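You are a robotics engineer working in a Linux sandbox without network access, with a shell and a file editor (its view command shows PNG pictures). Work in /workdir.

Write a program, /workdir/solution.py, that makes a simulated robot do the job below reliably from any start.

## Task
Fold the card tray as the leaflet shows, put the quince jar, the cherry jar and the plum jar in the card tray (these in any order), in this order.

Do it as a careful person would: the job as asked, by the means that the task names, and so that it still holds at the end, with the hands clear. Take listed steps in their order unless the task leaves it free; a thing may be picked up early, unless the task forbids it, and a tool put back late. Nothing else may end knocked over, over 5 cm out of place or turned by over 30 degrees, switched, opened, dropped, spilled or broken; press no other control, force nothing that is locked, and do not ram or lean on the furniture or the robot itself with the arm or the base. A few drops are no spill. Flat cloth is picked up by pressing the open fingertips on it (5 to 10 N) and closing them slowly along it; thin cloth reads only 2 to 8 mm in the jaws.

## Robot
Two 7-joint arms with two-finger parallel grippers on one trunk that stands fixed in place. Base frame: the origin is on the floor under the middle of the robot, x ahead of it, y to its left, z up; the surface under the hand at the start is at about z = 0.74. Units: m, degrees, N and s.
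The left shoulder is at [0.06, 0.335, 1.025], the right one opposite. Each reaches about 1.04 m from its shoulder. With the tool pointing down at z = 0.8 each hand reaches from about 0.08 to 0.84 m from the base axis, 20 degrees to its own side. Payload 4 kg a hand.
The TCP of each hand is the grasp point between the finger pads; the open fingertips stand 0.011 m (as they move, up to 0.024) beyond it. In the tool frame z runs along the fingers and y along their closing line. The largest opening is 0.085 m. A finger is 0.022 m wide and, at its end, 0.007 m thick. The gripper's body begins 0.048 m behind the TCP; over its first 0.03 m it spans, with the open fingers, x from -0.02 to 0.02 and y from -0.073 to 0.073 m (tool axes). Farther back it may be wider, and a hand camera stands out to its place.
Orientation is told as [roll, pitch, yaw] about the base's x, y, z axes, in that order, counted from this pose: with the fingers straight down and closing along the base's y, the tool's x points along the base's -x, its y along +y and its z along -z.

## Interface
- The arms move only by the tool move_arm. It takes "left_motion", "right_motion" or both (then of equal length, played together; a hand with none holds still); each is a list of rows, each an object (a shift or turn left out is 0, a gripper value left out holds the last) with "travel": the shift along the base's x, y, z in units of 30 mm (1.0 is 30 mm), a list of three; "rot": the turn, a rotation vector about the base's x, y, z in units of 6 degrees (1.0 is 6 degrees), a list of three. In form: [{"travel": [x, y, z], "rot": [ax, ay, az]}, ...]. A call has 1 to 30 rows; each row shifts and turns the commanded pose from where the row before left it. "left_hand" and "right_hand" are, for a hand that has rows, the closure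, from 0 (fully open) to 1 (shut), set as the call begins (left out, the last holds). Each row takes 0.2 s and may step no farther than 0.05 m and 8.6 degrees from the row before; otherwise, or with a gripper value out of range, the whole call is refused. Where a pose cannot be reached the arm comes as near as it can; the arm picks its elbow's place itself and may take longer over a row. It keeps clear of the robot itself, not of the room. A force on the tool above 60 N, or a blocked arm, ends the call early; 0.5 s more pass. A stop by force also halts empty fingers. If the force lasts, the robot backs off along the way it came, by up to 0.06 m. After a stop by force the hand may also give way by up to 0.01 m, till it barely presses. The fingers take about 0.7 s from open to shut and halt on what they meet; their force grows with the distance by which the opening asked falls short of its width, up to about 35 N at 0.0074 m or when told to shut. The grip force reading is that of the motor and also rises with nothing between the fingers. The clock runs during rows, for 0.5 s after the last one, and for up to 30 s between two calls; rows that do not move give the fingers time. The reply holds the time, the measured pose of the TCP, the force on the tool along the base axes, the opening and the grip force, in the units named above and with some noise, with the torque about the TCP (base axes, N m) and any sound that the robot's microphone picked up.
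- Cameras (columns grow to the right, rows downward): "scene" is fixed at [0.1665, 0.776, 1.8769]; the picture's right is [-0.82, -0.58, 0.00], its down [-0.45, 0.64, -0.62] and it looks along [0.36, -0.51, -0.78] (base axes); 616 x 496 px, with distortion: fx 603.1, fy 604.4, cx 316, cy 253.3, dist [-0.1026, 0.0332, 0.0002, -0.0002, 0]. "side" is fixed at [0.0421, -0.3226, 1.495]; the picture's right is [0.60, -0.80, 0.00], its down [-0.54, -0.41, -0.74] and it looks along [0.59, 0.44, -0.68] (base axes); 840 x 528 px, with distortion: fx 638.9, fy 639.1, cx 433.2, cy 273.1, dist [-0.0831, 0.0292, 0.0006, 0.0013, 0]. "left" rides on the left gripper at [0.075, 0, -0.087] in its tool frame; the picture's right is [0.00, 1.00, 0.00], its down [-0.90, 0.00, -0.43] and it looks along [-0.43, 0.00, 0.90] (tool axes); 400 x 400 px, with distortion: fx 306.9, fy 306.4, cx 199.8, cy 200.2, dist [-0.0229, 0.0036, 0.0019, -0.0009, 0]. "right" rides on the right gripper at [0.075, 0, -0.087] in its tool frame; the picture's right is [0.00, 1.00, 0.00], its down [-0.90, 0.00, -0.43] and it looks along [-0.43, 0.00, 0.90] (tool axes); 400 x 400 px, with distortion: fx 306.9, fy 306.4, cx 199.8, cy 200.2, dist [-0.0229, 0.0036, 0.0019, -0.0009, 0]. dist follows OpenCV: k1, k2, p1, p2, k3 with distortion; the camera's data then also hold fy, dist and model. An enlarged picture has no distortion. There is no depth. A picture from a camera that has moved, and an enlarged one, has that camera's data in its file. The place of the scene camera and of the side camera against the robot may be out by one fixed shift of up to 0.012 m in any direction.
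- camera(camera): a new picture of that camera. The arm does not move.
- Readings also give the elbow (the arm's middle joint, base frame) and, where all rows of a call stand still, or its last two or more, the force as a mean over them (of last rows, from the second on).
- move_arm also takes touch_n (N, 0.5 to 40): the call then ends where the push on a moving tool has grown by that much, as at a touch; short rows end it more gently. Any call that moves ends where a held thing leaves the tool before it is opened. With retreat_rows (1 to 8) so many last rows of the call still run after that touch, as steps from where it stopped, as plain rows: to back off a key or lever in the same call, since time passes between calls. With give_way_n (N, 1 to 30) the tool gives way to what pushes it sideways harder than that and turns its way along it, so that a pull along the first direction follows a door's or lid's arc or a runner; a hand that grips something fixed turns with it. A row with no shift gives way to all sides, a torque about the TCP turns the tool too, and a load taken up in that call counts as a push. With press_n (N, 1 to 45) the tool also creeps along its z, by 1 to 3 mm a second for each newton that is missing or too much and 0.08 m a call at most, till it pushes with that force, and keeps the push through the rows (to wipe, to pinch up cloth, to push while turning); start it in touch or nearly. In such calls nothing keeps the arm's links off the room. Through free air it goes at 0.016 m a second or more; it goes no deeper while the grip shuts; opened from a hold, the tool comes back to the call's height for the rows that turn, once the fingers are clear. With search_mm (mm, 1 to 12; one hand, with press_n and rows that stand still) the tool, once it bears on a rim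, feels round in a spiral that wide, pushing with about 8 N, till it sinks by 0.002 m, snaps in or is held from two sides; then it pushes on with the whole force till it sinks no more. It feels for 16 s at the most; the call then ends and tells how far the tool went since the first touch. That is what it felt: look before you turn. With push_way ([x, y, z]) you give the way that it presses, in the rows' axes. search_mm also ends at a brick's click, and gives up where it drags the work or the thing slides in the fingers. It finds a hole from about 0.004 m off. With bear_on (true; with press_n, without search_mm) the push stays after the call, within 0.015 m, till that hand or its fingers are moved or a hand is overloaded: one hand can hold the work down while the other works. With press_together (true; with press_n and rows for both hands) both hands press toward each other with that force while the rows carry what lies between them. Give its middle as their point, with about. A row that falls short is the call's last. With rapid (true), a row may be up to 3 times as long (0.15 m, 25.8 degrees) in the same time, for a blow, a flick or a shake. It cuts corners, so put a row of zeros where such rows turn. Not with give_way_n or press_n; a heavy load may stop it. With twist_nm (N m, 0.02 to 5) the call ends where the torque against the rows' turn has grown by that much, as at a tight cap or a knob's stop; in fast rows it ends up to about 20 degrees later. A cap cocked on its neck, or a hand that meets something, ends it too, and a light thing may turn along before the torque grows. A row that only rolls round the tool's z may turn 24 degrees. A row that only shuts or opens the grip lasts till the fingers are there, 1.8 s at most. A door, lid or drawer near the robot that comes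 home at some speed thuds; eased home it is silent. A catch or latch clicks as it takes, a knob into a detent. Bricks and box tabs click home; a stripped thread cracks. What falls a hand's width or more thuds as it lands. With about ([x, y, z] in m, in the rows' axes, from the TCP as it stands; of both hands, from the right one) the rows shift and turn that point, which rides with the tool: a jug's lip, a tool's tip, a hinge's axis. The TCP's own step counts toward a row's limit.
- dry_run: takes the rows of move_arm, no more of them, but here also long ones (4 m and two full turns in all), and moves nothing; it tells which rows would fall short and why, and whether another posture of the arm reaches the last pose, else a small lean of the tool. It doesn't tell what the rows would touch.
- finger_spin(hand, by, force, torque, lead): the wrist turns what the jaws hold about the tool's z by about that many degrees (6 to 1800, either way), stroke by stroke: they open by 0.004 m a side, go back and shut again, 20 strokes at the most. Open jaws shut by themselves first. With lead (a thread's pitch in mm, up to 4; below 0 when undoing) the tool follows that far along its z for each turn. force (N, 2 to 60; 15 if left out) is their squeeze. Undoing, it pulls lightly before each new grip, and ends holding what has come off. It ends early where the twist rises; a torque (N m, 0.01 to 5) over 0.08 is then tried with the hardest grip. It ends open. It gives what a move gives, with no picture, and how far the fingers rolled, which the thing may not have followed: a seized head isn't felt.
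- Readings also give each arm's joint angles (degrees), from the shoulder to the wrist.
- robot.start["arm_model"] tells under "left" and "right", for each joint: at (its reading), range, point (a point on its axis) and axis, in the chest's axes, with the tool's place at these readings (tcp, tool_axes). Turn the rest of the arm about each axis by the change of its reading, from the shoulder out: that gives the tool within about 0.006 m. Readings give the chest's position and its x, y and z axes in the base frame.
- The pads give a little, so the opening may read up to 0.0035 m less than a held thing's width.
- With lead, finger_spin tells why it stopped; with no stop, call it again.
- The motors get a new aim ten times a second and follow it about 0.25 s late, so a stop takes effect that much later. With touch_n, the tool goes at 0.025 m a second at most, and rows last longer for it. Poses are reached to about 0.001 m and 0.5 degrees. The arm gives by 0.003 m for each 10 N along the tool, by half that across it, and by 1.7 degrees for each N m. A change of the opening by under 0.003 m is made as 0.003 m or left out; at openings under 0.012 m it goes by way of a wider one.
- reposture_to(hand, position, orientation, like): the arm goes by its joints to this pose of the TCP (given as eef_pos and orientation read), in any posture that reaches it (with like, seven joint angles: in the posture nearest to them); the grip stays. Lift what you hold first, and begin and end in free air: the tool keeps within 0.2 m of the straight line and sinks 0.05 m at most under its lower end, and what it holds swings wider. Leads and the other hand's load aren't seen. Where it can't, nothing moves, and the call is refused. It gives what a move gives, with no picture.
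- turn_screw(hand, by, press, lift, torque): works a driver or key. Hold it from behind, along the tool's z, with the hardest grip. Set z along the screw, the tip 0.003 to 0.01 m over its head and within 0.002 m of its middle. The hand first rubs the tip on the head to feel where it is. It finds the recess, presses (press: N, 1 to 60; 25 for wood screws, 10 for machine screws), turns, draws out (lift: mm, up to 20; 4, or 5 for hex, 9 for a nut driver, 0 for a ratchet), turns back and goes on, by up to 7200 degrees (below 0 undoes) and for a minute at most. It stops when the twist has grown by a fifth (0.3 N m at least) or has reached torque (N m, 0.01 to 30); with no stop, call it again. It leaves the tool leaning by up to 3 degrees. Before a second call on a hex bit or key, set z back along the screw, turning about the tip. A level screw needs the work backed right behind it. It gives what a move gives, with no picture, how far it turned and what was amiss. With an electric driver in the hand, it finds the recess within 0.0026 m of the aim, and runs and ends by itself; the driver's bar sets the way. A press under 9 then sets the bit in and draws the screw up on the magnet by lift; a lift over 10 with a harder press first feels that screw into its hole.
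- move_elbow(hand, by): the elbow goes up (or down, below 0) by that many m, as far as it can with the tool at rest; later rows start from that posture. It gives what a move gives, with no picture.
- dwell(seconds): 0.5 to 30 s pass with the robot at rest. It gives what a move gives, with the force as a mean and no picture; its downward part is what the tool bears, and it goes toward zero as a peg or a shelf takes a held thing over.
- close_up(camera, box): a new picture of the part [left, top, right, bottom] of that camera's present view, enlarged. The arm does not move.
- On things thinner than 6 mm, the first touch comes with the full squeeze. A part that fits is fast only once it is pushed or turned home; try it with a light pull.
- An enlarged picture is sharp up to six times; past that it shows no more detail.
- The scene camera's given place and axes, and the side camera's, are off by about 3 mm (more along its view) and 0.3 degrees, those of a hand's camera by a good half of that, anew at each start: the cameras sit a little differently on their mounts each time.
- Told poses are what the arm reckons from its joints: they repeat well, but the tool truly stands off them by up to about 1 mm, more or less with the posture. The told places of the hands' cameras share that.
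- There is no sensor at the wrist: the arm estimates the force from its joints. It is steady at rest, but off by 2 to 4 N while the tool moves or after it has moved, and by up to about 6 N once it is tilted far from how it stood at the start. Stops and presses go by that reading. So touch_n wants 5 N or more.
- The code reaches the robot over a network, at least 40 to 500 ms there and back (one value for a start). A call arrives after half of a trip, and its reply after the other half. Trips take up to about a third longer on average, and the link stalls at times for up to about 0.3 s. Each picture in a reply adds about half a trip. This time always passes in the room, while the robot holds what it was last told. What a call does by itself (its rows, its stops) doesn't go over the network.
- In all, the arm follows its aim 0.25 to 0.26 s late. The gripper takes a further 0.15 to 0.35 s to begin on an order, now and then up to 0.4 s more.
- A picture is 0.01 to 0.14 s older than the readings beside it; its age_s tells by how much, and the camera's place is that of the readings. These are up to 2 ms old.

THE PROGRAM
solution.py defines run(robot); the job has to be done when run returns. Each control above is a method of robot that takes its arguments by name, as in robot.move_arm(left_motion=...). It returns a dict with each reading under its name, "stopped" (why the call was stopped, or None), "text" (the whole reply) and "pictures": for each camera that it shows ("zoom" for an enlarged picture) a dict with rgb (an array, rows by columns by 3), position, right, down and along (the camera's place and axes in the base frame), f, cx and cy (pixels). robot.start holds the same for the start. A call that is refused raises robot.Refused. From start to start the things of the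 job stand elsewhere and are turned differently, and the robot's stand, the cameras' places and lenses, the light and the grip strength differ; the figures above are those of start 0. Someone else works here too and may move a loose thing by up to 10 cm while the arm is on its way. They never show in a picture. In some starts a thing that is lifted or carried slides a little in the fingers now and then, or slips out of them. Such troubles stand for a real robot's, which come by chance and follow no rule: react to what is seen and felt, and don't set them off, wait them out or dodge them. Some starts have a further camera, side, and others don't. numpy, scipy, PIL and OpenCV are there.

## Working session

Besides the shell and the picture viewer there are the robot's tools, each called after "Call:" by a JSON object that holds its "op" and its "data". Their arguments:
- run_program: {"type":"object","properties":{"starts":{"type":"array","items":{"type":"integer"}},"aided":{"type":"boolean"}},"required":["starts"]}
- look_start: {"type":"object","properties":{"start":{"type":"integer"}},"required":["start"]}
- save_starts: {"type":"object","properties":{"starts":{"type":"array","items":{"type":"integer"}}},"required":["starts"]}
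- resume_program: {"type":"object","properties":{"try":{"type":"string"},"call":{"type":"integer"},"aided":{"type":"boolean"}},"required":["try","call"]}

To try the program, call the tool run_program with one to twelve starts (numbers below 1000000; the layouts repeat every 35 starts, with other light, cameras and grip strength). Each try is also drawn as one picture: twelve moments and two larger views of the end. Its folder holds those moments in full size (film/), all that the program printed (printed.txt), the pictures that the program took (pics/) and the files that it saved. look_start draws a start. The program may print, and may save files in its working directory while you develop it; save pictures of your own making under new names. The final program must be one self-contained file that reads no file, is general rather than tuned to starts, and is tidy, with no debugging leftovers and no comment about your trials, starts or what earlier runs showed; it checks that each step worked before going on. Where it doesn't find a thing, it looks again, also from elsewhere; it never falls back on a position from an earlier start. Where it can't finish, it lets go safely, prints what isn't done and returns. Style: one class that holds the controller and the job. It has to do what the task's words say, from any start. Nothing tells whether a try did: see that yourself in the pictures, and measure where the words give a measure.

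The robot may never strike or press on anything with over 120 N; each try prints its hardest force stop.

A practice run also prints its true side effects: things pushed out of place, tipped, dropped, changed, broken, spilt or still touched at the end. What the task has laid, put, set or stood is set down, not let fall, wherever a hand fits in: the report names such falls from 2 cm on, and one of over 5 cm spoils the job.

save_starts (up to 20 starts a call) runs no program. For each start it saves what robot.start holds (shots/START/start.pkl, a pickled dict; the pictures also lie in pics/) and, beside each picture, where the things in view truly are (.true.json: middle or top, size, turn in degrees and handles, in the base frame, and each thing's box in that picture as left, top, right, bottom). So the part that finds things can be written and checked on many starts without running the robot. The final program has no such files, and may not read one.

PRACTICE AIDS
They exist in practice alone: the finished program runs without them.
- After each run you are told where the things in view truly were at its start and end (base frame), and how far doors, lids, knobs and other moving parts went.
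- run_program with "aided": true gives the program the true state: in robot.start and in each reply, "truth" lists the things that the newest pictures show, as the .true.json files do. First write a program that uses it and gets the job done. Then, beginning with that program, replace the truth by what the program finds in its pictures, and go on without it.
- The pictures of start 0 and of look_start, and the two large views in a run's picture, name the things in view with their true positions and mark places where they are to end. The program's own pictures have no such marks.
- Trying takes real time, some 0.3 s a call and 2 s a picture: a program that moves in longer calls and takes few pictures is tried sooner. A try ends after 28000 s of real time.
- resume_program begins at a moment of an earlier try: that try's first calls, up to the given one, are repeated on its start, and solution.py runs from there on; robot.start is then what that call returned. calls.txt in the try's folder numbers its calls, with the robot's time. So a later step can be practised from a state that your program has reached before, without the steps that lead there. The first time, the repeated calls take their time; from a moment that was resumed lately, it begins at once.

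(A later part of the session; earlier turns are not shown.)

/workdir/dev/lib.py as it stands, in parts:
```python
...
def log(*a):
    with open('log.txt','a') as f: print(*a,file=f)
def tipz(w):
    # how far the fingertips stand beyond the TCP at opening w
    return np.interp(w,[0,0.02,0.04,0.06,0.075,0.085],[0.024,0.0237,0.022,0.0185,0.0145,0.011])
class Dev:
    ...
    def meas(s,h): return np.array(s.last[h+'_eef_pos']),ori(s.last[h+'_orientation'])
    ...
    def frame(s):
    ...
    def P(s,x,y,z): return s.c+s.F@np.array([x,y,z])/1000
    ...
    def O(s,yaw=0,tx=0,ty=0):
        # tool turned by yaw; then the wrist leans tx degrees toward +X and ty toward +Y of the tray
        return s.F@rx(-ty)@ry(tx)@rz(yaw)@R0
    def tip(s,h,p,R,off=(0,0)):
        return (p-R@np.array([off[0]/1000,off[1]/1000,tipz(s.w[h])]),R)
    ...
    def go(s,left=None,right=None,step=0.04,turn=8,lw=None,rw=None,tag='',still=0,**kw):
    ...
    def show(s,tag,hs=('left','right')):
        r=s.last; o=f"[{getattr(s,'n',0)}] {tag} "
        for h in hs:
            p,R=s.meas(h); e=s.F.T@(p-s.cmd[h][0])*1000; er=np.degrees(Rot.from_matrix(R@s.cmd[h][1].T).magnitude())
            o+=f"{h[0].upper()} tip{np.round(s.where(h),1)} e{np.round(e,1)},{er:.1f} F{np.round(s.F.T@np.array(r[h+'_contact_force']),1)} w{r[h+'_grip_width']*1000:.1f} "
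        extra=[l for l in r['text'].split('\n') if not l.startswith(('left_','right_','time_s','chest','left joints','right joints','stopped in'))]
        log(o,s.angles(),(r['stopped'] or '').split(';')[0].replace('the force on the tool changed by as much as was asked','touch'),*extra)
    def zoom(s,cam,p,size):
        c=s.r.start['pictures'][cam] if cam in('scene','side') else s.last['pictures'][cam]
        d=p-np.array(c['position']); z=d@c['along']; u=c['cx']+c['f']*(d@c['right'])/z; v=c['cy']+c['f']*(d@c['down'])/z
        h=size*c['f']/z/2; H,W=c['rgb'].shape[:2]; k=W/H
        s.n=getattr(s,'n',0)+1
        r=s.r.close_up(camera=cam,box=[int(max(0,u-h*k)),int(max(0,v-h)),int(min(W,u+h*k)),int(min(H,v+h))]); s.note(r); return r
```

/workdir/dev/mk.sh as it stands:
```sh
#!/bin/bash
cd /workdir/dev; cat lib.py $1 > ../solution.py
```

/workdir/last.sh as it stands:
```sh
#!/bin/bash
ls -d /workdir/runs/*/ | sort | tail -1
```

```bash
cd /workdir/dev && sed -i 's/\[0.024,0.0237,0.022,0.0185,0.0145,0.011\])/[0.024,0.0237,0.022,0.0185,0.0145,0.011])+0.0007/' lib.py && cat > e3.py <<'EOF'
def run(robot):
    d=Dev(robot); d.frame(); log(d.c,d.a)
    d.w['left']=0; d.w['right']=0
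    RL=d.O(0,-12,12); RR=d.O(0,0,0)
    Y=10
    r=d.go(left=d.tip('left',d.P(-50,Y,60),RL),right=d.tip('right',d.P(146,Y,60),RR),lw=0,rw=0,tag='above')
    d.go(left=d.tip('left',d.P(-50,Y,10),RL),right=d.tip('right',d.P(146,Y,8),RR),tag='low')
    d.go(left=d.tip('left',d.P(-50,Y,-8),RL),step=0.004,still=2,tag='press')
    d.go(right=d.tip('right',d.P(146,Y,0),RR),still=2,tag=f'table')
    for x in [141,139,137]:
        d.go(right=d.tip('right',d.P(x,Y,0),RR),still=2,tag=f'edge {x}')
    for a in [2,4,7,10,15,20,25,30,40]:
        R=59.5
        d.go(right=d.tip('right',d.P(66.5+11+R*np.cos(np.radians(a)),Y,R*np.sin(np.radians(a))),RR),still=2,tag=f'arc {a}')
    d.zoom('scene',d.P(100,0,40),0.3); d.zoom('side',d.P(100,0,40),0.3)
    d.go(right=d.tip('right',d.P(150,Y,50),RR),still=2,tag=f'off')
    d.go(right=d.cmd['right'],still=15,tag=f'wait')
    d.show('both')
EOF
./mk.sh e3.py
```

```text
(no output)
```

Call:
{"op": "run_program", "data": {"starts": [20], "aided": true}}

```text
start 20: the program ran to its end; ended at 28 s after 20 calls; force stops 0; side effects: harvest is still touched; picture: runs/006_start20/film.png
truly, at the start (base frame, m): card tray middle [0.498, 0.08, 0.741], turned -98.0 degrees; quince jar middle [0.54, 0.473, 0.776], turned -148.0 degrees; card tray inside top [0.502, 0.08, 0.743], turned -98.0 degrees; cherry jar middle [0.515, -0.421, 0.776], turned -160.0 degrees; plum jar middle [0.5, -0.311, 0.776], turned -101.0 degrees; card tray front wall middle [0.401, 0.095, 0.741], turned to 0.0 degrees (shut 90.0, open 0.0); card tray left front ear middle [0.424, 0.243, 0.741], turned to 0.0 degrees (shut 90.0, open 0.0); card tray left outer wall middle [0.52, 0.234, 0.741], turned to 0.0 degrees (shut 90.0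, open 0.0); card tray right inner wall middle [0.465, -0.141, 0.741], turned to 0.0 degrees (shut 90.0, open 0.0); card tray left wall top middle [0.525, 0.268, 0.741], turned to 0.0 degrees (shut 90.0, open 0.0); card tray right wall top middle [0.47, -0.108, 0.741], turned to 0.0 degrees (shut 90.0, open 0.0); card tray back wall middle [0.595, 0.066, 0.741], turned to 0.0 degrees (shut 90.0, open 0.0); card tray left inner wall middle [0.53, 0.302, 0.741], turned to 0.0 degrees (shut 90.0, open 0.0); card tray left back ear middle [0.615, 0.215, 0.741], turned to 0.0 degrees (shut 90.0, open 0.0); card tray right outer wall middle [0.475, -0.073, 0.741], turned to 0.0 degrees (shut 90.0, open 0.0); card tray right front ear middle [0.38, -0.054, 0.741], turned to 0.0 degrees (shut 90.0, open 0.0)
truly, at the end (base frame, m): card tray middle [0.498, 0.08, 0.742], turned -98.0 degrees; quince jar middle [0.54, 0.473, 0.776], turned -148.0 degrees; card tray inside top [0.502, 0.079, 0.743], turned -98.0 degrees; cherry jar middle [0.515, -0.421, 0.776], turned -160.0 degrees; plum jar middle [0.5, -0.311, 0.776], turned -101.0 degrees; card tray front wall middle [0.401, 0.094, 0.742], turned to 0.4 degrees (shut 90.0, open 0.0); card tray back wall middle [0.595, 0.066, 0.742], turned to 0.2 degrees (shut 90.0, open 0.0); card tray left front ear middle [0.424, 0.242, 0.742], turned to 0.1 degrees (shut 90.0, open 0.0); card tray left outer wall middle [0.521, 0.233, 0.742], turned to 0.1 degrees (shut 90.0, open 0.0); card tray left back ear middle [0.616, 0.214, 0.742], turned to 1.2 degrees (shut 90.0, open 0.0); card tray right front ear middle [0.381, -0.054, 0.742], turned to 0.1 degrees (shut 90.0, open 0.0); card tray right outer wall middle [0.475, -0.073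, 0.742], turned to 0.1 degrees (shut 90.0, open 0.0); card tray right back ear middle [0.572, -0.082, 0.742], turned to 1.2 degrees (shut 90.0, open 0.0); card tray left wall top middle [0.526, 0.268, 0.742], turned to -0.1 degrees (shut 90.0, open 0.0); card tray right wall top middle [0.47, -0.108, 0.742], turned to -0.1 degrees (shut 90.0, open 0.0); card tray left inner wall middle [0.531, 0.302, 0.742], turned to -0.1 degrees (shut 90.0, open 0.0)
truly, parts that move: card tray front wall turns from 90 (shut) to 0 (open) degrees: 0 at the start, 0 to 8.8 on the way, 0.4 at the end; card tray left front ear turns from 90 (shut) to 0 (open) degrees: 0 at the start, 0 to 0.1 on the way, 0.1 at the end; card tray left outer wall turns from 90 (shut) to 0 (open) degrees: 0 at the start, 0 to 1.8 on the way, 0.1 at the end; card tray right inner wall turns from 90 (shut) to 0 (open) degrees: 0 at the start, 0 to 0 on the way, 0 at the end; card tray left wall top turns from 90 (shut) to 0 (open) degrees: 0 at the start, -0.1 to 0 on the way, -0.1 at the end; card tray right wall top turns from 90 (shut) to 0 (open) degrees: 0 at the start, -0.1 to 0 on the way, -0.1 at the end; card tray back wall turns from 90 (shut) to 0 (open) degrees: 0 at the start, 0 to 11 on the way, 0.2 at the end; card tray left inner wall turns from 90 (shut) to 0 (open) degrees: 0 at the start, -0.1 to 0 on the way, -0.1 at the end
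```

```bash
cd /workdir; D=$(./last.sh); cat $D/log.txt
```

```text
[0.498 0.08  0.74 ] -8.339976065723533
[1] above L tip[-50.4  10.1  60. ] e[-0.3  0.1 -0. ],0.2 F[1.6 1.6 1.5] w0.0 R tip[146.1   8.9  59.9] e[ 0.1 -1.  -0.1],0.2 F[ 0.5  0.1 -0.4] w0.0  |[0 0 1] a0 t0 
[2] low L tip[-50.6   9.8  10.2] e[-0.6 -0.2  0.2],0.2 F[ 0.8 -0.1  1.9] w0.0 R tip[145.6   9.3   7.7] e[-0.4 -0.7 -0.3],0.3 F[0.8 0.2 0.1] w0.0  |[0 0 1] a0 t0 
[3] press L tip[-50.1   9.8   4. ] e[-0.1 -0.2 12. ],0.3 F[-4.6  3.3 29. ] w0.0  |[0 0 2] a0 t0 
[4] table R tip[145.5   9.    0.1] e[-0.6 -1.   0.1],0.3 F[0.1 0.3 0. ] w0.0  |[0 0 2] a0 t0 
[5] edge 141 R tip[140.7   9.1   0.1] e[-0.4 -0.9  0.1],0.3 F[ 1.6  0.9 -0.6] w0.0  |[0 0 2] a0 t0 
[6] edge 139 R tip[140.2   8.9   0.2] e[ 1.1 -1.1  0.2],0.3 F[ 3.8 -0.5 -0.3] w0.0  |[0 0 2] a0 t0 
[7] edge 137 R tip[140.1   8.6   1. ] e[ 2.8 -1.4  1. ],0.5 F[ 6.6 -0.  -0.9] w0.0  BW=1 |[0 0 2] a0 t0 
[8] arc 2 R tip[140.1   8.5   2. ] e[ 2.9 -1.5 -0.1],0.5 F[ 7.   0.3 -2.5] w0.0  BW=2 |[0 0 2] a0 t0 
[9] arc 4 R tip[139.9   8.7   4.3] e[ 2.9 -1.3  0.1],0.5 F[ 6.3  1.5 -2.6] w0.0  BW=2 |[0 0 2] a0 t0 
[10] arc 7 R tip[140.1   8.4   7. ] e[ 3.3 -1.6 -0.3],0.5 F[ 6.5  2.2 -2.5] w0.0  FW=1 BW=3 |[0 0 3] a0 t1 
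[11] arc 10 R tip[139.9   8.5  10.3] e[ 3.6 -1.6 -0. ],0.6 F[ 8.1  1.9 -2.2] w0.0  FW=2 BW=3 |[0 0 4] a0 t2 
[12] arc 15 R tip[139.1   8.3  15.9] e[ 3.9 -1.8  0.5],0.6 F[ 7.4  1.9 -1.8] w0.0  FW=3 BW=4 |[0 0 5] a0 t3 
[13] arc 20 R tip[138.7   8.1  21.4] e[ 5.  -1.9  1. ],0.7 F[ 8.2  2.6 -1.7] w0.0  FW=5 BW=5 LOW=1 ROW=1 |[0 0 7] a0 t5 
[14] arc 25 R tip[137.9   8.2  26.6] e[ 6.  -1.9  1.5],1.0 F[10.1  2.8 -1.2] w0.0  FW=6 BW=6 LOW=1 ROW=1 |[-1  0  8] a0 t6 
[15] arc 30 R tip[137.    8.1  32. ] e[ 7.5 -2.   2.3],1.2 F[12.6  3.8 -0.4] w0.0  FW=7 BW=7 LOW=1 ROW=1 |[-1  0 10] a0 t7 
[16] arc 40 R tip[134.7   8.   41.8] e[11.  -2.2  3.6],1.6 F[17.6  3.2  1. ] w0.0  FW=9 BW=11 LOW=2 ROW=2 |[-1  0 12] a0 t9 
[19] off R tip[149.3   9.3  50.6] e[-0.7 -0.7  0.6],0.0 F[ 0.4  0.5 -0.4] w0.0  LBE=1 RBE=1 |[0 0 2] a0 t0 
[20] wait R tip[149.4   9.3  50.6] e[-0.6 -0.7  0.6],0.0 F[ 0.5  0.4 -0.4] w0.0  LBE=1 RBE=1 |[0 0 2] a0 t0 
[20] both L tip[-49.7   9.6   3.7] e[ 0.2 -0.3 11.7],0.4 F[-4.5  3.2 29.4] w0.0 R tip[149.4   9.3  50.6] e[-0.6 -0.7  0.6],0.0 F[ 0.5  0.4 -0.4] w0.0  LBE=1 RBE=1 |[0 0 2] a0 t0 
```

```bash
cd /workdir/dev && cat > e4.py <<'EOF'
import pickle
def run(robot):
    d=Dev(robot); d.frame(); log(d.c,d.a)
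    cam=robot.start['pictures']['scene']; log(cam['position'])
    p=np.array([0.5,-0.15,0.98]); v=p-np.array(cam['position']); v/=np.linalg.norm(v)
    z=np.array([0,0,-1.]); z-=v*(z@v); z/=np.linalg.norm(z)
    out=[]
    for k,w in [(0,0),(0,0.085),(0,0.04),(1,0.0)]:
        if k==0: x=v; y=np.cross(z,x)
        else: y=-v; x=np.cross(y,z)
        R=np.c_[x,y,z]
        d.go(right=(p,R),rw=w,still=4)
        r=d.zoom('scene',p-R@np.array([0,0,0.1]),0.32)
        out.append((r['pictures']['zoom'],d.meas('right')))
    pickle.dump(out,open('hand.pkl','wb'))
    d.w['left']=0; d.w['right']=0
    RL=d.O(0,-10,30); RR=d.O(0,0,-10)
    Y=-10
    r=d.go(left=d.tip('left',d.P(48,Y+25,60),RL),right=d.tip('right',d.P(146,Y,60),RR),lw=0,rw=0,tag='above')
    d.go(left=d.tip('left',d.P(48,Y+25,10),RL),right=d.tip('right',d.P(146,Y,8),RR),tag='low')
    d.go(left=d.tip('left',d.P(48,Y+25,-8),RL),step=0.004,still=2,tag='press')
    d.go(right=d.tip('right',d.P(146,Y,1),RR),still=2,tag=f'table')
    for a in [0,10,20,30,40,50]:
        R=60.5
        d.go(right=d.tip('right',d.P(66.5+11+R*np.cos(np.radians(a)),Y,1+R*np.sin(np.radians(a))),RR),step=0.004,still=2,tag=f'arc {a}')
    d.zoom('scene',d.P(100,0,40),0.3); d.zoom('side',d.P(100,0,40),0.3)
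    d.go(right=d.tip('right',d.P(150,Y,50),RR),still=2,tag=f'off')
    d.go(right=d.cmd['right'],still=15,tag=f'wait')
    d.show('both')
EOF
./mk.sh e4.py
```

```text
(no output)
```

Call:
{"op": "run_program", "data": {"starts": [20], "aided": true}}

```text
start 20: the program ran to its end; ended at 36 s after 22 calls; force stops 0; side effects: harvest is still touched; picture: runs/007_start20/film.png
truly, at the start (base frame, m): card tray middle [0.498, 0.08, 0.741], turned -98.0 degrees; quince jar middle [0.54, 0.473, 0.776], turned -148.0 degrees; card tray inside top [0.502, 0.08, 0.743], turned -98.0 degrees; cherry jar middle [0.515, -0.421, 0.776], turned -160.0 degrees; plum jar middle [0.5, -0.311, 0.776], turned -101.0 degrees; card tray front wall middle [0.401, 0.095, 0.741], turned to 0.0 degrees (shut 90.0, open 0.0); card tray left front ear middle [0.424, 0.243, 0.741], turned to 0.0 degrees (shut 90.0, open 0.0); card tray left outer wall middle [0.52, 0.234, 0.741], turned to 0.0 degrees (shut 90.0, open 0.0); card tray right inner wall middle [0.465, -0.141, 0.741], turned to 0.0 degrees (shut 90.0, open 0.0); card tray left wall top middle [0.525, 0.268, 0.741], turned to 0.0 degrees (shut 90.0, open 0.0); card tray right wall top middle [0.47, -0.108, 0.741], turned to 0.0 degrees (shut 90.0, open 0.0); card tray back wall middle [0.595, 0.066, 0.741], turned to 0.0 degrees (shut 90.0, open 0.0); card tray left inner wall middle [0.53, 0.302, 0.741], turned to 0.0 degrees (shut 90.0, open 0.0); card tray left back ear middle [0.615, 0.215, 0.741], turned to 0.0 degrees (shut 90.0, open 0.0); card tray right outer wall middle [0.475, -0.073, 0.741], turned to 0.0 degrees (shut 90.0, open 0.0); card tray right front ear middle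 [0.38, -0.054, 0.741], turned to 0.0 degrees (shut 90.0, open 0.0)
truly, at the end (base frame, m): card tray middle [0.498, 0.08, 0.741], turned -98.0 degrees; quince jar middle [0.54, 0.473, 0.776], turned -148.0 degrees; card tray inside top [0.502, 0.079, 0.743], turned -98.0 degrees; cherry jar middle [0.515, -0.421, 0.776], turned -160.0 degrees; plum jar middle [0.5, -0.311, 0.776], turned -101.0 degrees; card tray back wall middle [0.595, 0.066, 0.742], turned to 0.4 degrees (shut 90.0, open 0.0); card tray left back ear middle [0.616, 0.214, 0.742], turned to 0.0 degrees (shut 90.0, open 0.0); card tray left outer wall middle [0.521, 0.233, 0.741], turned to 0.0 degrees (shut 90.0, open 0.0); card tray front wall middle [0.401, 0.094, 0.741], turned to -0.0 degrees (shut 90.0, open 0.0); card tray right back ear middle [0.572, -0.082, 0.742], turned to 0.0 degrees (shut 90.0, open 0.0); card tray left wall top middle [0.526, 0.268, 0.742], turned to -0.0 degrees (shut 90.0, open 0.0); card tray left front ear middle [0.424, 0.242, 0.741], turned to 0.0 degrees (shut 90.0, open 0.0); card tray right outer wall middle [0.476, -0.073, 0.742], turned to 0.0 degrees (shut 90.0, open 0.0); card tray left inner wall middle [0.531, 0.302, 0.742], turned to -0.0 degrees (shut 90.0, open 0.0); card tray right wall top middle [0.471, -0.108, 0.742], turned to -0.0 degrees (shut 90.0, open 0.0); card tray right front ear middle [0.381, -0.054, 0.742], turned to 0.0 degrees (shut 90.0, open 0.0)
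truly, parts that move: card tray front wall turns from 90 (shut) to 0 (open) degrees: 0 at the start, 0 to 0 on the way, -0 at the end; card tray left front ear turns from 90 (shut) to 0 (open) degrees: 0 at the start, 0 to 0 on the way, 0 at the end; card tray left outer wall turns from 90 (shut) to 0 (open) degrees: 0 at the start, 0 to 0 on the way, 0 at the end; card tray right inner wall turns from 90 (shut) to 0 (open) degrees: 0 at the start, 0 to 0 on the way, 0 at the end; card tray left wall top turns from 90 (shut) to 0 (open) degrees: 0 at the start, 0 to 0 on the way, -0 at the end; card tray right wall top turns from 90 (shut) to 0 (open) degrees: 0 at the start, 0 to 0 on the way, -0 at the end; card tray back wall turns from 90 (shut) to 0 (open) degrees: 0 at the start, 0 to 0.4 on the way, 0.4 at the end; card tray left inner wall turns from 90 (shut) to 0 (open) degrees: 0 at the start, 0 to 0 on the way, -0 at the end
```

```bash
cd /workdir; D=$(./last.sh); cat $D/log.txt; cat > dev/handview.py <<EOF
import pickle,numpy as np,cv2
out=pickle.load(open('$D/hand.pkl','rb'))
ims=[]
for k,(c,(p,R)) in enumerate(out):
    ax=R[:,1] if k<3 else R[:,0]
    u,v=np.meshgrid(np.arange(-120,120,0.5),np.arange(-240,40,0.5))
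    P=p+(u[...,None]*ax+v[...,None]*R[:,2])/1000-c['position']
    z=P@c['along']
    im=cv2.remap(c['rgb'],(c['cx']+c['f']*(P@c['right'])/z).astype('f4'),(c['cy']+c['f']*(P@c['down'])/z).astype('f4'),cv2.INTER_CUBIC)
    im=(255*(im/255)**0.6).astype('u1').copy()
    for a in range(-120,120,20):
        cv2.line(im,((a+120)*2,0),((a+120)*2,600),(255,0,0) if a==0 else (0,160,255),1); cv2.putText(im,str(a),((a+120)*2+1,10),0,0.35,(255,0,0))
    for a in range(-240,40,20):
        cv2.line(im,(0,(a+240)*2),(600,(a+240)*2),(255,0,0) if a==0 else (0,160,255),1); cv2.putText(im,str(a),(0,(a+240)*2-2),0,0.35,(255,0,0))
    ims.append(im)
cv2.imwrite('/workdir/view/hand.png',np.hstack(ims)[...,::-1])
EOF
python3 dev/handview.py
```

```text
[0.498 0.08  0.74 ] -8.339976065723533
[ 1.1138 -0.033   1.6468]
[1]  R tip[  52.2 -221.8  222.9] e[-0.1 -0.4 -0.2],0.3 F[ 0.7 -0.8 -2.5] w0.0  |[0 0 1] a0 t0 
[3]  R tip[  43.3 -224.9  231.8] e[-0.1 -0.4 -0.1],0.3 F[ 0.6 -0.7 -2.5] w84.8  |[0 0 1] a0 t0 
[5]  R tip[  50.8 -222.3  224.4] e[-0.1 -0.4 -0.1],0.3 F[ 0.7 -0.7 -2.5] w40.4  |[0 0 1] a0 t0 
[7]  R tip[  52.4 -221.4  222.5] e[ 0.   0.  -0.7],0.2 F[ 0.6  0.7 -2.6] w0.0  |[0 0 1] a0 t0 
[9] above L tip[47.5 15.3 60. ] e[-0.6  0.4 -0.1],0.2 F[-0.6  2.1  2.8] w0.0 R tip[145.5  -9.9  58.8] e[-0.4  0.1 -1.2],0.2 F[ 0.4 -0.7 -0.2] w0.0  |[0 0 1] a0 t0 
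[10] low L tip[47.9 15.2  9.7] e[-0.1  0.2 -0.4],0.3 F[1.2 0.7 3.6] w0.0 R tip[145.7  -9.4   7.2] e[-0.4  0.5 -0.8],0.3 F[ 0.8 -0.1  0. ] w0.0  |[0 0 1] a0 t0 
[11] press L tip[48.3 14.8  4.2] e[ 0.3  0.  12. ],0.6 F[-5.4  4.1 27.2] w0.0  |[0 0 1] a0 t0 
[12] table R tip[145.5 -10.5   0.6] e[-0.5 -0.6 -0.4],0.3 F[1.3 0.3 0.4] w0.0  |[0 0 1] a0 t0 
[13] arc 0 R tip[140.1 -10.2   1.8] e[ 1.9 -0.4  0.8],0.7 F[6.2 0.8 0.2] w0.0  |[0 0 1] a0 t0 
[14] arc 10 R tip[136.6 -10.5  11.3] e[-0.6 -0.6 -0.2],0.3 F[ 1.1  0.8 -0.6] w0.0  |[0 0 1] a0 t0 
[15] arc 20 R tip[133.4 -10.1  21.2] e[-1.  -0.2 -0.5],0.3 F[ 0.8 -1.2 -0.8] w0.0  |[0 0 1] a0 t0 
[16] arc 30 R tip[128.8 -10.7  31.3] e[-1.1 -0.8  0. ],0.3 F[ 1.3 -1.  -0.5] w0.0  |[0 0 1] a0 t0 
[17] arc 40 R tip[123.  -10.5  39.6] e[-0.9 -0.6 -0.3],0.3 F[1.5 0.1 0.2] w0.0  |[0 0 1] a0 t0 
[18] arc 50 R tip[115.3 -10.5  47.2] e[-1.1 -0.5 -0.2],0.3 F[ 0.1 -0.1 -0.5] w0.0  |[0 0 1] a0 t0 
[21] off R tip[148.7 -10.4  50.2] e[-1.4 -0.5  0.2],0.3 F[ 1.1 -0.   0.1] w0.0  |[0 0 1] a0 t0 
[22] wait R tip[148.6 -10.3  50.1] e[-1.5 -0.4  0.1],0.3 F[ 1.1 -0.   0.1] w0.0  |[0 0 1] a0 t0 
[22] both L tip[48.6 14.6  4.2] e[ 0.5 -0.2 12. ],0.6 F[-4.8  3.7 27.2] w0.0 R tip[148.6 -10.3  50.1] e[-1.5 -0.4  0.1],0.3 F[ 1.1 -0.   0.1] w0.0  |[0 0 1] a0 t0 
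```

View /workdir/view/hand.png

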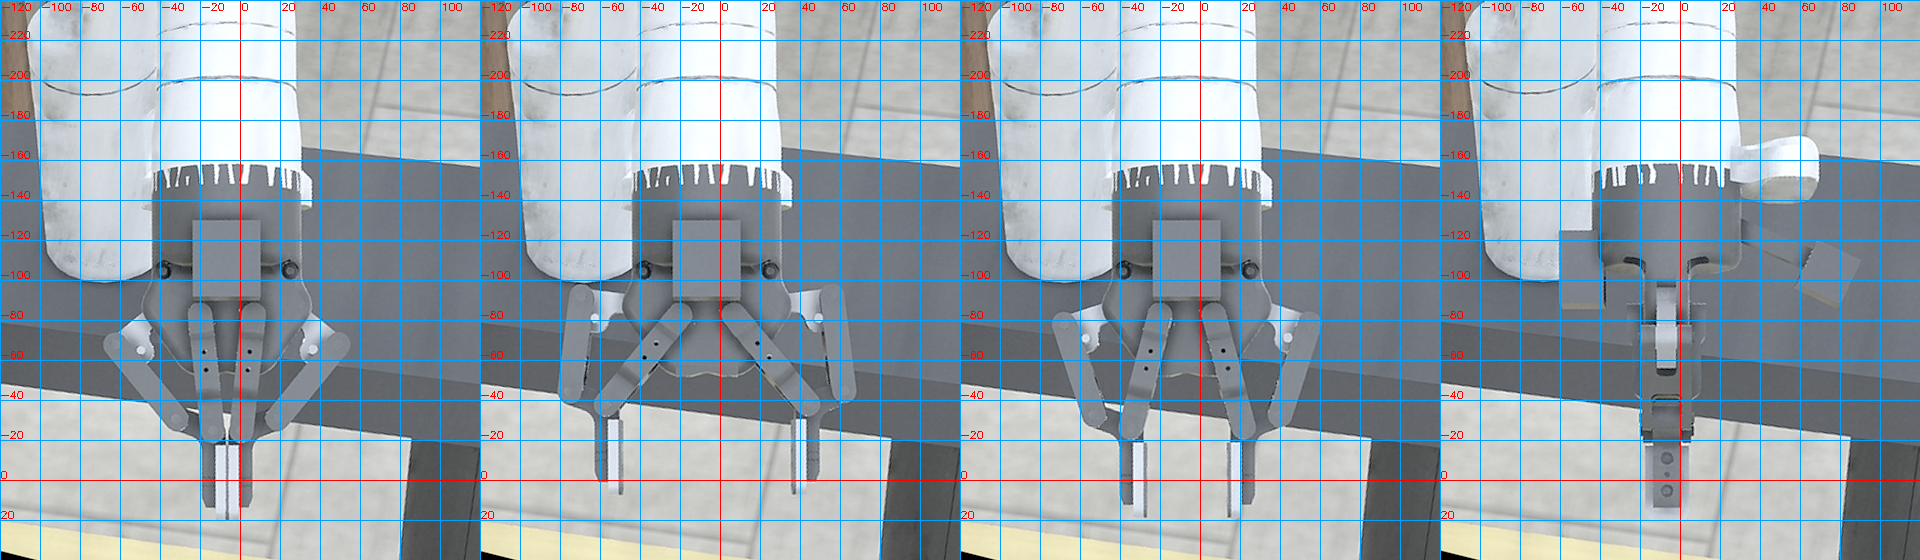

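```bash
cd /workdir/dev && cat > e5.py <<'EOF'
def run(robot):
    d=Dev(robot); d.frame(); log(d.c,d.a)
    d.w['left']=0; d.w['right']=0
    RL=d.O(0,0,30); RR=d.O(0,0,0)
    Y=-10
    r=d.go(left=d.tip('left',d.P(0,Y+10,60),RL),right=d.tip('right',d.P(146,Y,60),RR),lw=0,rw=0,tag='above')
    d.go(left=d.tip('left',d.P(0,Y+10,10),RL),right=d.tip('right',d.P(146,Y,8),RR),tag='low')
    d.go(left=d.tip('left',d.P(0,Y+10,-10),RL),step=0.004,still=2,tag='press')
    d.go(right=d.tip('right',d.P(146,Y,-0.5),RR),still=2,tag=f'table')
    def arc(a,R=58): return d.tip('right',d.P(66.5+11+R*np.cos(np.radians(a)),Y,-0.5+R*np.sin(np.radians(a))),RR)
    for a in [0,2,4,7,10,15,20,25,30,35,40]:
        d.go(right=arc(a),step=0.002,still=2,tag=f'arc {a}')
    d.zoom('scene',d.P(100,0,40),0.3); d.zoom('side',d.P(100,0,40),0.3)
    for a,R in [(40,61),(40,63),(30,63),(20,63),(10,63),(10,70)]:
        d.go(right=arc(a,R),step=0.002,still=2,tag=f'back {a} {R}')
    d.show('both')
EOF
./mk.sh e5.py
```

```text
(no output)
```

Call:
{"op": "run_program", "data": {"starts": [20], "aided": true}}

```text
start 20: the program ran to its end; ended at 39 s after 23 calls; force stops 0; side effects: harvest is still touched; picture: runs/008_start20/film.png
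truly, at the start (base frame, m): card tray middle [0.498, 0.08, 0.741], turned -98.0 degrees; quince jar middle [0.54, 0.473, 0.776], turned -148.0 degrees; card tray inside top [0.502, 0.08, 0.743], turned -98.0 degrees; cherry jar middle [0.515, -0.421, 0.776], turned -160.0 degrees; plum jar middle [0.5, -0.311, 0.776], turned -101.0 degrees; card tray front wall middle [0.401, 0.095, 0.741], turned to 0.0 degrees (shut 90.0, open 0.0); card tray left front ear middle [0.424, 0.243, 0.741], turned to 0.0 degrees (shut 90.0, open 0.0); card tray left outer wall middle [0.52, 0.234, 0.741], turned to 0.0 degrees (shut 90.0, open 0.0); card tray right inner wall middle [0.465, -0.141, 0.741], turned to 0.0 degrees (shut 90.0, open 0.0); card tray left wall top middle [0.525, 0.268, 0.741], turned to 0.0 degrees (shut 90.0, open 0.0); card tray right wall top middle [0.47, -0.108, 0.741], turned to 0.0 degrees (shut 90.0, open 0.0); card tray back wall middle [0.595, 0.066, 0.741], turned to 0.0 degrees (shut 90.0, open 0.0); card tray left inner wall middle [0.53, 0.302, 0.741], turned to 0.0 degrees (shut 90.0, open 0.0); card tray left back ear middle [0.615, 0.215, 0.741], turned to 0.0 degrees (shut 90.0, open 0.0); card tray right outer wall middle [0.475, -0.073, 0.741], turned to 0.0 degrees (shut 90.0, open 0.0); card tray right front ear middle [0.38, -0.054, 0.741], turned to 0.0 degrees (shut 90.0, open 0.0)
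truly, at the end (base frame, m): card tray middle [0.498, 0.08, 0.741], turned -98.0 degrees; quince jar middle [0.54, 0.473, 0.776], turned -148.0 degrees; card tray inside top [0.502, 0.079, 0.743], turned -98.0 degrees; cherry jar middle [0.515, -0.421, 0.776], turned -160.0 degrees; plum jar middle [0.5, -0.311, 0.776], turned -101.0 degrees; card tray back wall middle [0.595, 0.066, 0.741], turned to 0.0 degrees (shut 90.0, open 0.0); card tray front wall middle [0.401, 0.094, 0.741], turned to 0.0 degrees (shut 90.0, open 0.0); card tray left outer wall middle [0.521, 0.233, 0.741], turned to 0.0 degrees (shut 90.0, open 0.0); card tray right back ear middle [0.572, -0.082, 0.742], turned to 0.0 degrees (shut 90.0, open 0.0); card tray right outer wall middle [0.476, -0.073, 0.741], turned to 0.0 degrees (shut 90.0, open 0.0); card tray left front ear middle [0.424, 0.242, 0.741], turned to 0.0 degrees (shut 90.0, open 0.0); card tray left back ear middle [0.615, 0.214, 0.742], turned to 0.0 degrees (shut 90.0, open 0.0); card tray left wall top middle [0.526, 0.268, 0.741], turned to -0.0 degrees (shut 90.0, open 0.0); card tray right front ear middle [0.381, -0.054, 0.741], turned to 0.0 degrees (shut 90.0, open 0.0); card tray right wall top middle [0.471, -0.108, 0.741], turned to -0.0 degrees (shut 90.0, open 0.0); card tray left inner wall middle [0.531, 0.302, 0.741], turned to -0.0 degrees (shut 90.0, open 0.0)
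truly, parts that move: card tray front wall turns from 90 (shut) to 0 (open) degrees: 0 at the start, 0 to 0 on the way, 0 at the end; card tray left front ear turns from 90 (shut) to 0 (open) degrees: 0 at the start, 0 to 0 on the way, 0 at the end; card tray left outer wall turns from 90 (shut) to 0 (open) degrees: 0 at the start, 0 to 0 on the way, 0 at the end; card tray right inner wall turns from 90 (shut) to 0 (open) degrees: 0 at the start, 0 to 0 on the way, 0 at the end; card tray left wall top turns from 90 (shut) to 0 (open) degrees: 0 at the start, 0 to 0 on the way, -0 at the end; card tray right wall top turns from 90 (shut) to 0 (open) degrees: 0 at the start, 0 to 0 on the way, -0 at the end; card tray back wall turns from 90 (shut) to 0 (open) degrees: 0 at the start, 0 to 7.8 on the way, 0 at the end; card tray left inner wall turns from 90 (shut) to 0 (open) degrees: 0 at the start, 0 to 0 on the way, -0 at the end
```

```bash
cd /workdir; D=$(./last.sh); cat $D/log.txt
```

```text
[0.498 0.08  0.74 ] -8.339976065723533
[1] above L tip[-0.7  0.1 60.3] e[-0.6 -0.   0.3],0.3 F[1.6 2.2 2.3] w0.0 R tip[146.3 -10.9  60.7] e[ 0.2 -0.9  0.7],0.2 F[ 0.6  0.2 -1.7] w0.0  |[0 0 1] a0 t0 
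[2] low L tip[-0.5 -0.1 10.3] e[-0.4 -0.2  0.3],0.3 F[0.4 0.6 2.9] w0.0 R tip[146.3 -10.8   8.8] e[ 0.2 -0.8  0.8],0.3 F[ 0.2 -0.5  0. ] w0.0  |[0 0 1] a0 t0 
[3] press L tip[-0.4 -0.3  2.8] e[-0.5 -0.2 12.7],0.4 F[-4.8  4.2 30.7] w0.0  |[0 0 1] a0 t0 
[4] table R tip[146.3 -10.6   0.3] e[ 0.2 -0.6  0.8],0.2 F[ 0.5 -0.9  2. ] w0.0  |[0 0 1] a0 t0 
[5] arc 0 R tip[140.2 -10.7   0.2] e[ 4.5 -0.7  0.7],0.5 F[ 7.2 -0.6 -0.2] w0.0  |[0 0 1] a0 t0 
[6] arc 2 R tip[140.  -10.8   0.8] e[ 4.3 -0.8 -0.7],0.5 F[ 7.6 -0.2 -1. ] w0.0  |[0 0 1] a0 t0 
[7] arc 4 R tip[140.1 -10.9   2.8] e[ 4.5 -0.9 -0.7],0.5 F[ 7.4  0.8 -2.1] w0.0  BW=2 |[0 0 1] a0 t0 
[8] arc 7 R tip[139.9 -10.9   5.6] e[ 4.6 -1.  -1. ],0.7 F[ 8.9  2.7 -3.4] w0.0  BW=5 |[0 0 1] a0 t0 
[9] arc 10 R tip[139.3 -10.9   8.8] e[ 4.4 -0.9 -0.8],0.7 F[ 8.4  2.8 -3.5] w0.0  BW=8 |[0 0 1] a0 t0 
[10] arc 15 R tip[133.7 -10.1  13.9] e[ 0.2 -0.1 -0.6],0.0 F[ 0.1  0.4 -0.3] w0.0  |[0 0 1] a0 t0 
[11] arc 20 R tip[131.8 -10.3  18.2] e[-0.1 -0.3 -1.1],0.1 F[-0.1 -0.4 -0.6] w0.0  |[0 0 1] a0 t0 
[12] arc 25 R tip[129.9 -10.   24.2] e[-0.1  0.   0.2],0.0 F[ 0.2 -0.4 -1.6] w0.0  |[0 0 1] a0 t0 
[13] arc 30 R tip[127.5 -10.1  28.3] e[-0.2 -0.1 -0.2],0.0 F[ 1.1 -0.8 -1.1] w0.0  |[0 0 1] a0 t0 
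[14] arc 35 R tip[124.8 -10.2  32.6] e[-0.2 -0.2 -0.2],0.0 F[ 0.4 -0.6 -1.5] w0.0  |[0 0 1] a0 t0 
[15] arc 40 R tip[122.  -10.6  36.6] e[ 0.1 -0.6 -0.2],0.0 F[ 0.9 -1.  -1.9] w0.0  |[0 0 1] a0 t0 
[18] back 40 61 R tip[124.  -10.7  37.9] e[-0.2 -0.7 -0.8],0.1 F[ 0.4 -0.2 -2.1] w0.0  |[0 0 1] a0 t0 
[19] back 40 63 R tip[125.8 -10.9  39.5] e[ 0.  -0.9 -0.5],0.1 F[ 0.5 -0.6 -1.1] w0.0  |[0 0 1] a0 t0 
[20] back 30 63 R tip[131.4 -10.5  30.8] e[-0.6 -0.5 -0.2],0.1 F[ 0.3 -0.3 -0.1] w0.0  |[0 0 1] a0 t0 
[21] back 20 63 R tip[136.6 -10.9  20.3] e[-0.1 -0.9 -0.7],0.1 F[-0.   0.8  0.6] w0.0  |[0 0 1] a0 t0 
[22] back 10 63 R tip[139.2 -10.8   9.6] e[-0.3 -0.8 -0.8],0.1 F[ 0.3 -0.7  0.7] w0.0  |[0 0 1] a0 t0 
[23] back 10 70 R tip[145.9 -10.6  10.8] e[-0.4 -0.6 -0.9],0.1 F[ 0.2 -0.1 -0.4] w0.0  |[0 0 1] a0 t0 
[23] both L tip[-0.1 -0.6  2.8] e[-0.1 -0.4 12.7],0.6 F[-4.   3.8 30.5] w0.0 R tip[145.9 -10.6  10.8] e[-0.4 -0.6 -0.9],0.1 F[ 0.2 -0.1 -0.4] w0.0  |[0 0 1] a0 t0 
```

```bash
cd /workdir/dev && cat > e6.py <<'EOF'
def run(robot):
    d=Dev(robot); d.frame(); log(d.c,d.a)
    d.w['left']=0; d.w['right']=0
    RL=d.O(0,0,30); RR=d.O(0,0,0)
    Y=-10
    r=d.go(left=d.tip('left',d.P(0,Y+10,60),RL),right=d.tip('right',d.P(146,Y,60),RR),lw=0,rw=0,tag='above')
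    d.go(left=d.tip('left',d.P(0,Y+10,10),RL),right=d.tip('right',d.P(146,Y,8),RR),tag='low')
    d.go(left=d.tip('left',d.P(0,Y+10,-14),RL),step=0.004,still=2,tag='press')
    d.go(right=d.tip('right',d.P(146,Y,-0.5),RR),still=2,tag=f'table')
    def arc(a,R=52): return d.tip('right',d.P(66.5+11+R*np.cos(np.radians(a)),Y,-0.5+R*np.sin(np.radians(a))),RR)
    d.go(right=arc(0),step=0.002,still=2,tag=f'arc 0')
    def arc(a,R=63.5,pre=11.5): return d.tip('right',d.P(66.5+11+R*np.cos(np.radians(a))-pre,Y,-0.5+R*np.sin(np.radians(a))),RR)
    for a in [4,8,12,16,20,25,30,35,40]:
        d.go(right=arc(a),step=0.002,still=2,tag=f'arc {a}')
    d.zoom('scene',d.P(100,0,40),0.3); d.zoom('side',d.P(100,0,40),0.3)
    for a,pre in [(40,5),(35,3),(30,2),(20,2),(10,2),(10,-6)]:
        d.go(right=arc(a,63.5,pre),step=0.002,still=2,tag=f'back {a} {pre}')
    d.show('both')
EOF
./mk.sh e6.py
```

```text
(no output)
```

Call:
{"op": "run_program", "data": {"starts": [20], "aided": true}}

```text
start 20: the program ran to its end; ended at 39 s after 22 calls; force stops 0; side effects: harvest is still touched; picture: runs/009_start20/film.png
truly, at the start (base frame, m): card tray middle [0.498, 0.08, 0.741], turned -98.0 degrees; quince jar middle [0.54, 0.473, 0.776], turned -148.0 degrees; card tray inside top [0.502, 0.08, 0.743], turned -98.0 degrees; cherry jar middle [0.515, -0.421, 0.776], turned -160.0 degrees; plum jar middle [0.5, -0.311, 0.776], turned -101.0 degrees; card tray front wall middle [0.401, 0.095, 0.741], turned to 0.0 degrees (shut 90.0, open 0.0); card tray left front ear middle [0.424, 0.243, 0.741], turned to 0.0 degrees (shut 90.0, open 0.0); card tray left outer wall middle [0.52, 0.234, 0.741], turned to 0.0 degrees (shut 90.0, open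 0.0); card tray right inner wall middle [0.465, -0.141, 0.741], turned to 0.0 degrees (shut 90.0, open 0.0); card tray left wall top middle [0.525, 0.268, 0.741], turned to 0.0 degrees (shut 90.0, open 0.0); card tray right wall top middle [0.47, -0.108, 0.741], turned to 0.0 degrees (shut 90.0, open 0.0); card tray back wall middle [0.595, 0.066, 0.741], turned to 0.0 degrees (shut 90.0, open 0.0); card tray left inner wall middle [0.53, 0.302, 0.741], turned to 0.0 degrees (shut 90.0, open 0.0); card tray left back ear middle [0.615, 0.215, 0.741], turned to 0.0 degrees (shut 90.0, open 0.0); card tray right outer wall middle [0.475, -0.073, 0.741], turned to 0.0 degrees (shut 90.0, open 0.0); card tray right front ear middle [0.38, -0.054, 0.741], turned to 0.0 degrees (shut 90.0, open 0.0)
truly, at the end (base frame, m): card tray middle [0.498, 0.08, 0.741], turned -98.0 degrees; quince jar middle [0.54, 0.473, 0.776], turned -148.0 degrees; card tray inside top [0.502, 0.079, 0.743], turned -98.0 degrees; cherry jar middle [0.515, -0.421, 0.776], turned -160.0 degrees; plum jar middle [0.5, -0.311, 0.776], turned -101.0 degrees; card tray back wall middle [0.595, 0.065, 0.742], turned to 0.1 degrees (shut 90.0, open 0.0); card tray front wall middle [0.401, 0.094, 0.742], turned to 0.0 degrees (shut 90.0, open 0.0); card tray left outer wall middle [0.521, 0.233, 0.741], turned to 0.0 degrees (shut 90.0, open 0.0); card tray right back ear middle [0.571, -0.083, 0.742], turned to 0.0 degrees (shut 90.0, open 0.0); card tray right outer wall middle [0.475, -0.074, 0.741], turned to 0.0 degrees (shut 90.0, open 0.0); card tray left front ear middle [0.424, 0.242, 0.742], turned to 0.0 degrees (shut 90.0, open 0.0); card tray left back ear middle [0.616, 0.214, 0.742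], turned to 0.0 degrees (shut 90.0, open 0.0); card tray left wall top middle [0.526, 0.267, 0.741], turned to -0.0 degrees (shut 90.0, open 0.0); card tray right front ear middle [0.38, -0.054, 0.742], turned to 0.0 degrees (shut 90.0, open 0.0); card tray right wall top middle [0.47, -0.108, 0.741], turned to -0.0 degrees (shut 90.0, open 0.0); card tray left inner wall middle [0.531, 0.301, 0.742], turned to -0.0 degrees (shut 90.0, open 0.0)
truly, parts that move: card tray front wall turns from 90 (shut) to 0 (open) degrees: 0 at the start, 0 to 0 on the way, 0 at the end; card tray left front ear turns from 90 (shut) to 0 (open) degrees: 0 at the start, 0 to 0 on the way, 0 at the end; card tray left outer wall turns from 90 (shut) to 0 (open) degrees: 0 at the start, 0 to 0 on the way, 0 at the end; card tray right inner wall turns from 90 (shut) to 0 (open) degrees: 0 at the start, 0 to 0 on the way, 0 at the end; card tray left wall top turns from 90 (shut) to 0 (open) degrees: 0 at the start, 0 to 0 on the way, -0 at the end; card tray right wall top turns from 90 (shut) to 0 (open) degrees: 0 at the start, 0 to 0 on the way, -0 at the end; card tray back wall turns from 90 (shut) to 0 (open) degrees: 0 at the start, 0 to 13.1 on the way, 0.1 at the end; card tray left inner wall turns from 90 (shut) to 0 (open) degrees: 0 at the start, 0 to 0 on the way, -0 at the end
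```

```bash
cd /workdir; D=$(./last.sh); cat $D/log.txt
```

```text
[0.498 0.08  0.74 ] -8.339976065723533
[1] above L tip[-0.7  0.1 60.3] e[-0.6 -0.   0.3],0.3 F[1.6 2.2 2.3] w0.0 R tip[146.3 -10.9  60.7] e[ 0.2 -0.9  0.7],0.2 F[ 0.6  0.2 -1.7] w0.0  |[0 0 1] a0 t0 
[2] low L tip[-0.5 -0.1 10.3] e[-0.4 -0.2  0.3],0.3 F[0.4 0.6 2.9] w0.0 R tip[146.3 -10.8   8.8] e[ 0.2 -0.8  0.8],0.3 F[ 0.2 -0.5  0. ] w0.0  |[0 0 1] a0 t0 
[3] press L tip[-0.4 -0.3  2.7] e[-0.5 -0.1 16.6],0.6 F[-6.9  5.6 39. ] w0.0  |[0 0 1] a0 t0 
[4] table R tip[146.  -10.8   0.1] e[-0.1 -0.9  0.6],0.2 F[ 0.2 -0.7  0. ] w0.0  |[0 0 1] a0 t0 
[5] arc 0 R tip[140.1 -11.1   2.7] e[10.  -1.3  3.2],1.5 F[15.9  4.  -2.4] w0.0  BW=2 |[0 0 1] a0 t0 
[6] arc 4 R tip[140.  -11.    6.4] e[10.1 -1.2  2.5],1.5 F[16.   5.1 -1.7] w0.0  BW=5 |[0 0 1] a0 t0 
[7] arc 8 R tip[139.1 -11.4  10.3] e[ 9.7 -1.6  2. ],1.5 F[15.9  5.6 -1.9] w0.0  BW=9 |[0 0 1] a0 t0 
[8] arc 12 R tip[138.1 -11.2  14.5] e[ 9.5 -1.5  1.8],1.4 F[14.6  5.2 -3. ] w0.0  BW=13 |[0 0 1] a0 t0 
[9] arc 16 R tip[126.1 -10.6  17.1] e[-1.  -0.6  0.1],0.1 F[ 0.8 -0.2 -0.7] w0.0  |[0 0 1] a0 t0 
[10] arc 20 R tip[125.1 -10.7  21.7] e[-0.6 -0.8  0.5],0.1 F[-0.1 -0.6 -0.9] w0.0  |[0 0 1] a0 t0 
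[11] arc 25 R tip[122.7 -10.1  26.1] e[-0.9 -0.1 -0.2],0.1 F[ 0.3 -0.5 -1.7] w0.0  |[0 0 1] a0 t0 
[12] arc 30 R tip[120.2 -10.2  31.1] e[-0.8 -0.3 -0.1],0.1 F[ 0.9 -0.3 -0.7] w0.0  |[0 0 1] a0 t0 
[13] arc 35 R tip[117.1 -10.4  36.1] e[-1.  -0.4  0.2],0.1 F[ 0.6 -0.9 -1.7] w0.0  |[0 0 1] a0 t0 
[14] arc 40 R tip[114.1 -10.7  40.7] e[-0.6 -0.8  0.4],0.1 F[ 0.1 -1.  -2.2] w0.0  |[0 0 1] a0 t0 
[17] back 40 5 R tip[120.1 -10.1  41. ] e[-1.  -0.1  0.7],0.1 F[0.7 0.  0. ] w0.0  |[0 0 1] a0 t0 
[18] back 35 3 R tip[125.4 -10.1  36. ] e[-1.  -0.1  0.1],0.1 F[-1.4  0.4  0. ] w0.0  |[0 0 1] a0 t0 
[19] back 30 2 R tip[129.8  -9.9  31.7] e[-0.7  0.   0.5],0.1 F[ 1.1  0.6 -0.2] w0.0  |[0 0 1] a0 t0 
[20] back 20 2 R tip[134.2 -10.   21.2] e[-0.9 -0.  -0. ],0.1 F[1.7 0.6 0.5] w0.0  |[0 0 1] a0 t0 
[21] back 10 2 R tip[136.8  -9.7  10. ] e[-1.2  0.2 -0.5],0.1 F[ 0.8 -0.1  0.2] w0.0  |[0 0 1] a0 t0 
[22] back 10 -6 R tip[145.4 -10.   10.4] e[-0.5 -0.  -0.1],0.1 F[ 0.  -0.7 -0.5] w0.0  |[0 0 1] a0 t0 
[22] both L tip[-0.2 -0.8  2.4] e[-0.2 -0.6 16.3],0.7 F[-6.2  4.5 38.7] w0.0 R tip[145.4 -10.   10.4] e[-0.5 -0.  -0.1],0.1 F[ 0.  -0.7 -0.5] w0.0  |[0 0 1] a0 t0 
```

```bash
cd /workdir/dev && cat > e7.py <<'EOF'
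def run(robot):
    d=Dev(robot); d.frame(); log(d.c,d.a)
    d.w['left']=0; d.w['right']=0
    RL=d.O(0,0,30); RR=d.O(0,0,0)
    Y=-10
    r=d.go(left=d.tip('left',d.P(0,Y+10,60),RL),right=d.tip('right',d.P(146,Y,60),RR),lw=0,rw=0,tag='above')
    d.go(left=d.tip('left',d.P(0,Y+10,10),RL),right=d.tip('right',d.P(146,Y,8),RR),tag='low')
    d.go(left=d.tip('left',d.P(0,Y+10,-17),RL),step=0.004,still=2,tag='press')
    d.go(right=d.tip('right',d.P(146,Y,-0.5),RR),still=2,tag=f'table')
    def arc(a,R=47): return d.tip('right',d.P(66.5+11+R*np.cos(np.radians(a)),Y+1,-4+R*np.sin(np.radians(a))),RR)
    for a in [0,5,10,15,20,25,30,35,40,45,50]:
        r=d.go(right=arc(a),step=0.002,still=1,tag=f'arc {a}')
        if a>5 and abs(r['right_contact_force'][0])<4: break
    else:
        for a,R in [(45,50),(40,52),(35,54),(30,56),(25,58),(20,60),(20,70)]:
            d.go(right=arc(a,R),step=0.002,still=1,tag=f'back {a} {R}')
    d.go(left=d.tip('left',d.P(0,0,30),RL),right=d.tip('right',d.P(160,Y,70),RR),tag='off')
    d.go(left=d.tip('left',d.P(-95,-60,30),RL),right=d.tip('right',d.P(0,-270,120),RR),tag='over')
    d.go(left=d.tip('left',d.P(0,-95,30),RL),right=d.tip('right',d.P(0,-268,10),RR),tag='over')
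    d.go(left=d.tip('left',d.P(0,-95,-8),RL),step=0.01,right=d.tip('right',d.P(0,-268,-0.5),RR),tag='down')
    def arc(a,R=126): return d.tip('right',d.P(0,-123.3-7-R*np.cos(np.radians(a)),-0.5+R*np.sin(np.radians(a))),RR)
    for a in [0,3,6,10,15,20,25,30]:
        r=d.go(right=arc(a,129-a*0.1),step=0.003,still=1,tag=f'end {a}')
    d.zoom('scene',d.P(0,-150,40),0.3); d.zoom('side',d.P(0,-150,40),0.3)
    d.show('both')
EOF
./mk.sh e7.py
```

```text
(no output)
```

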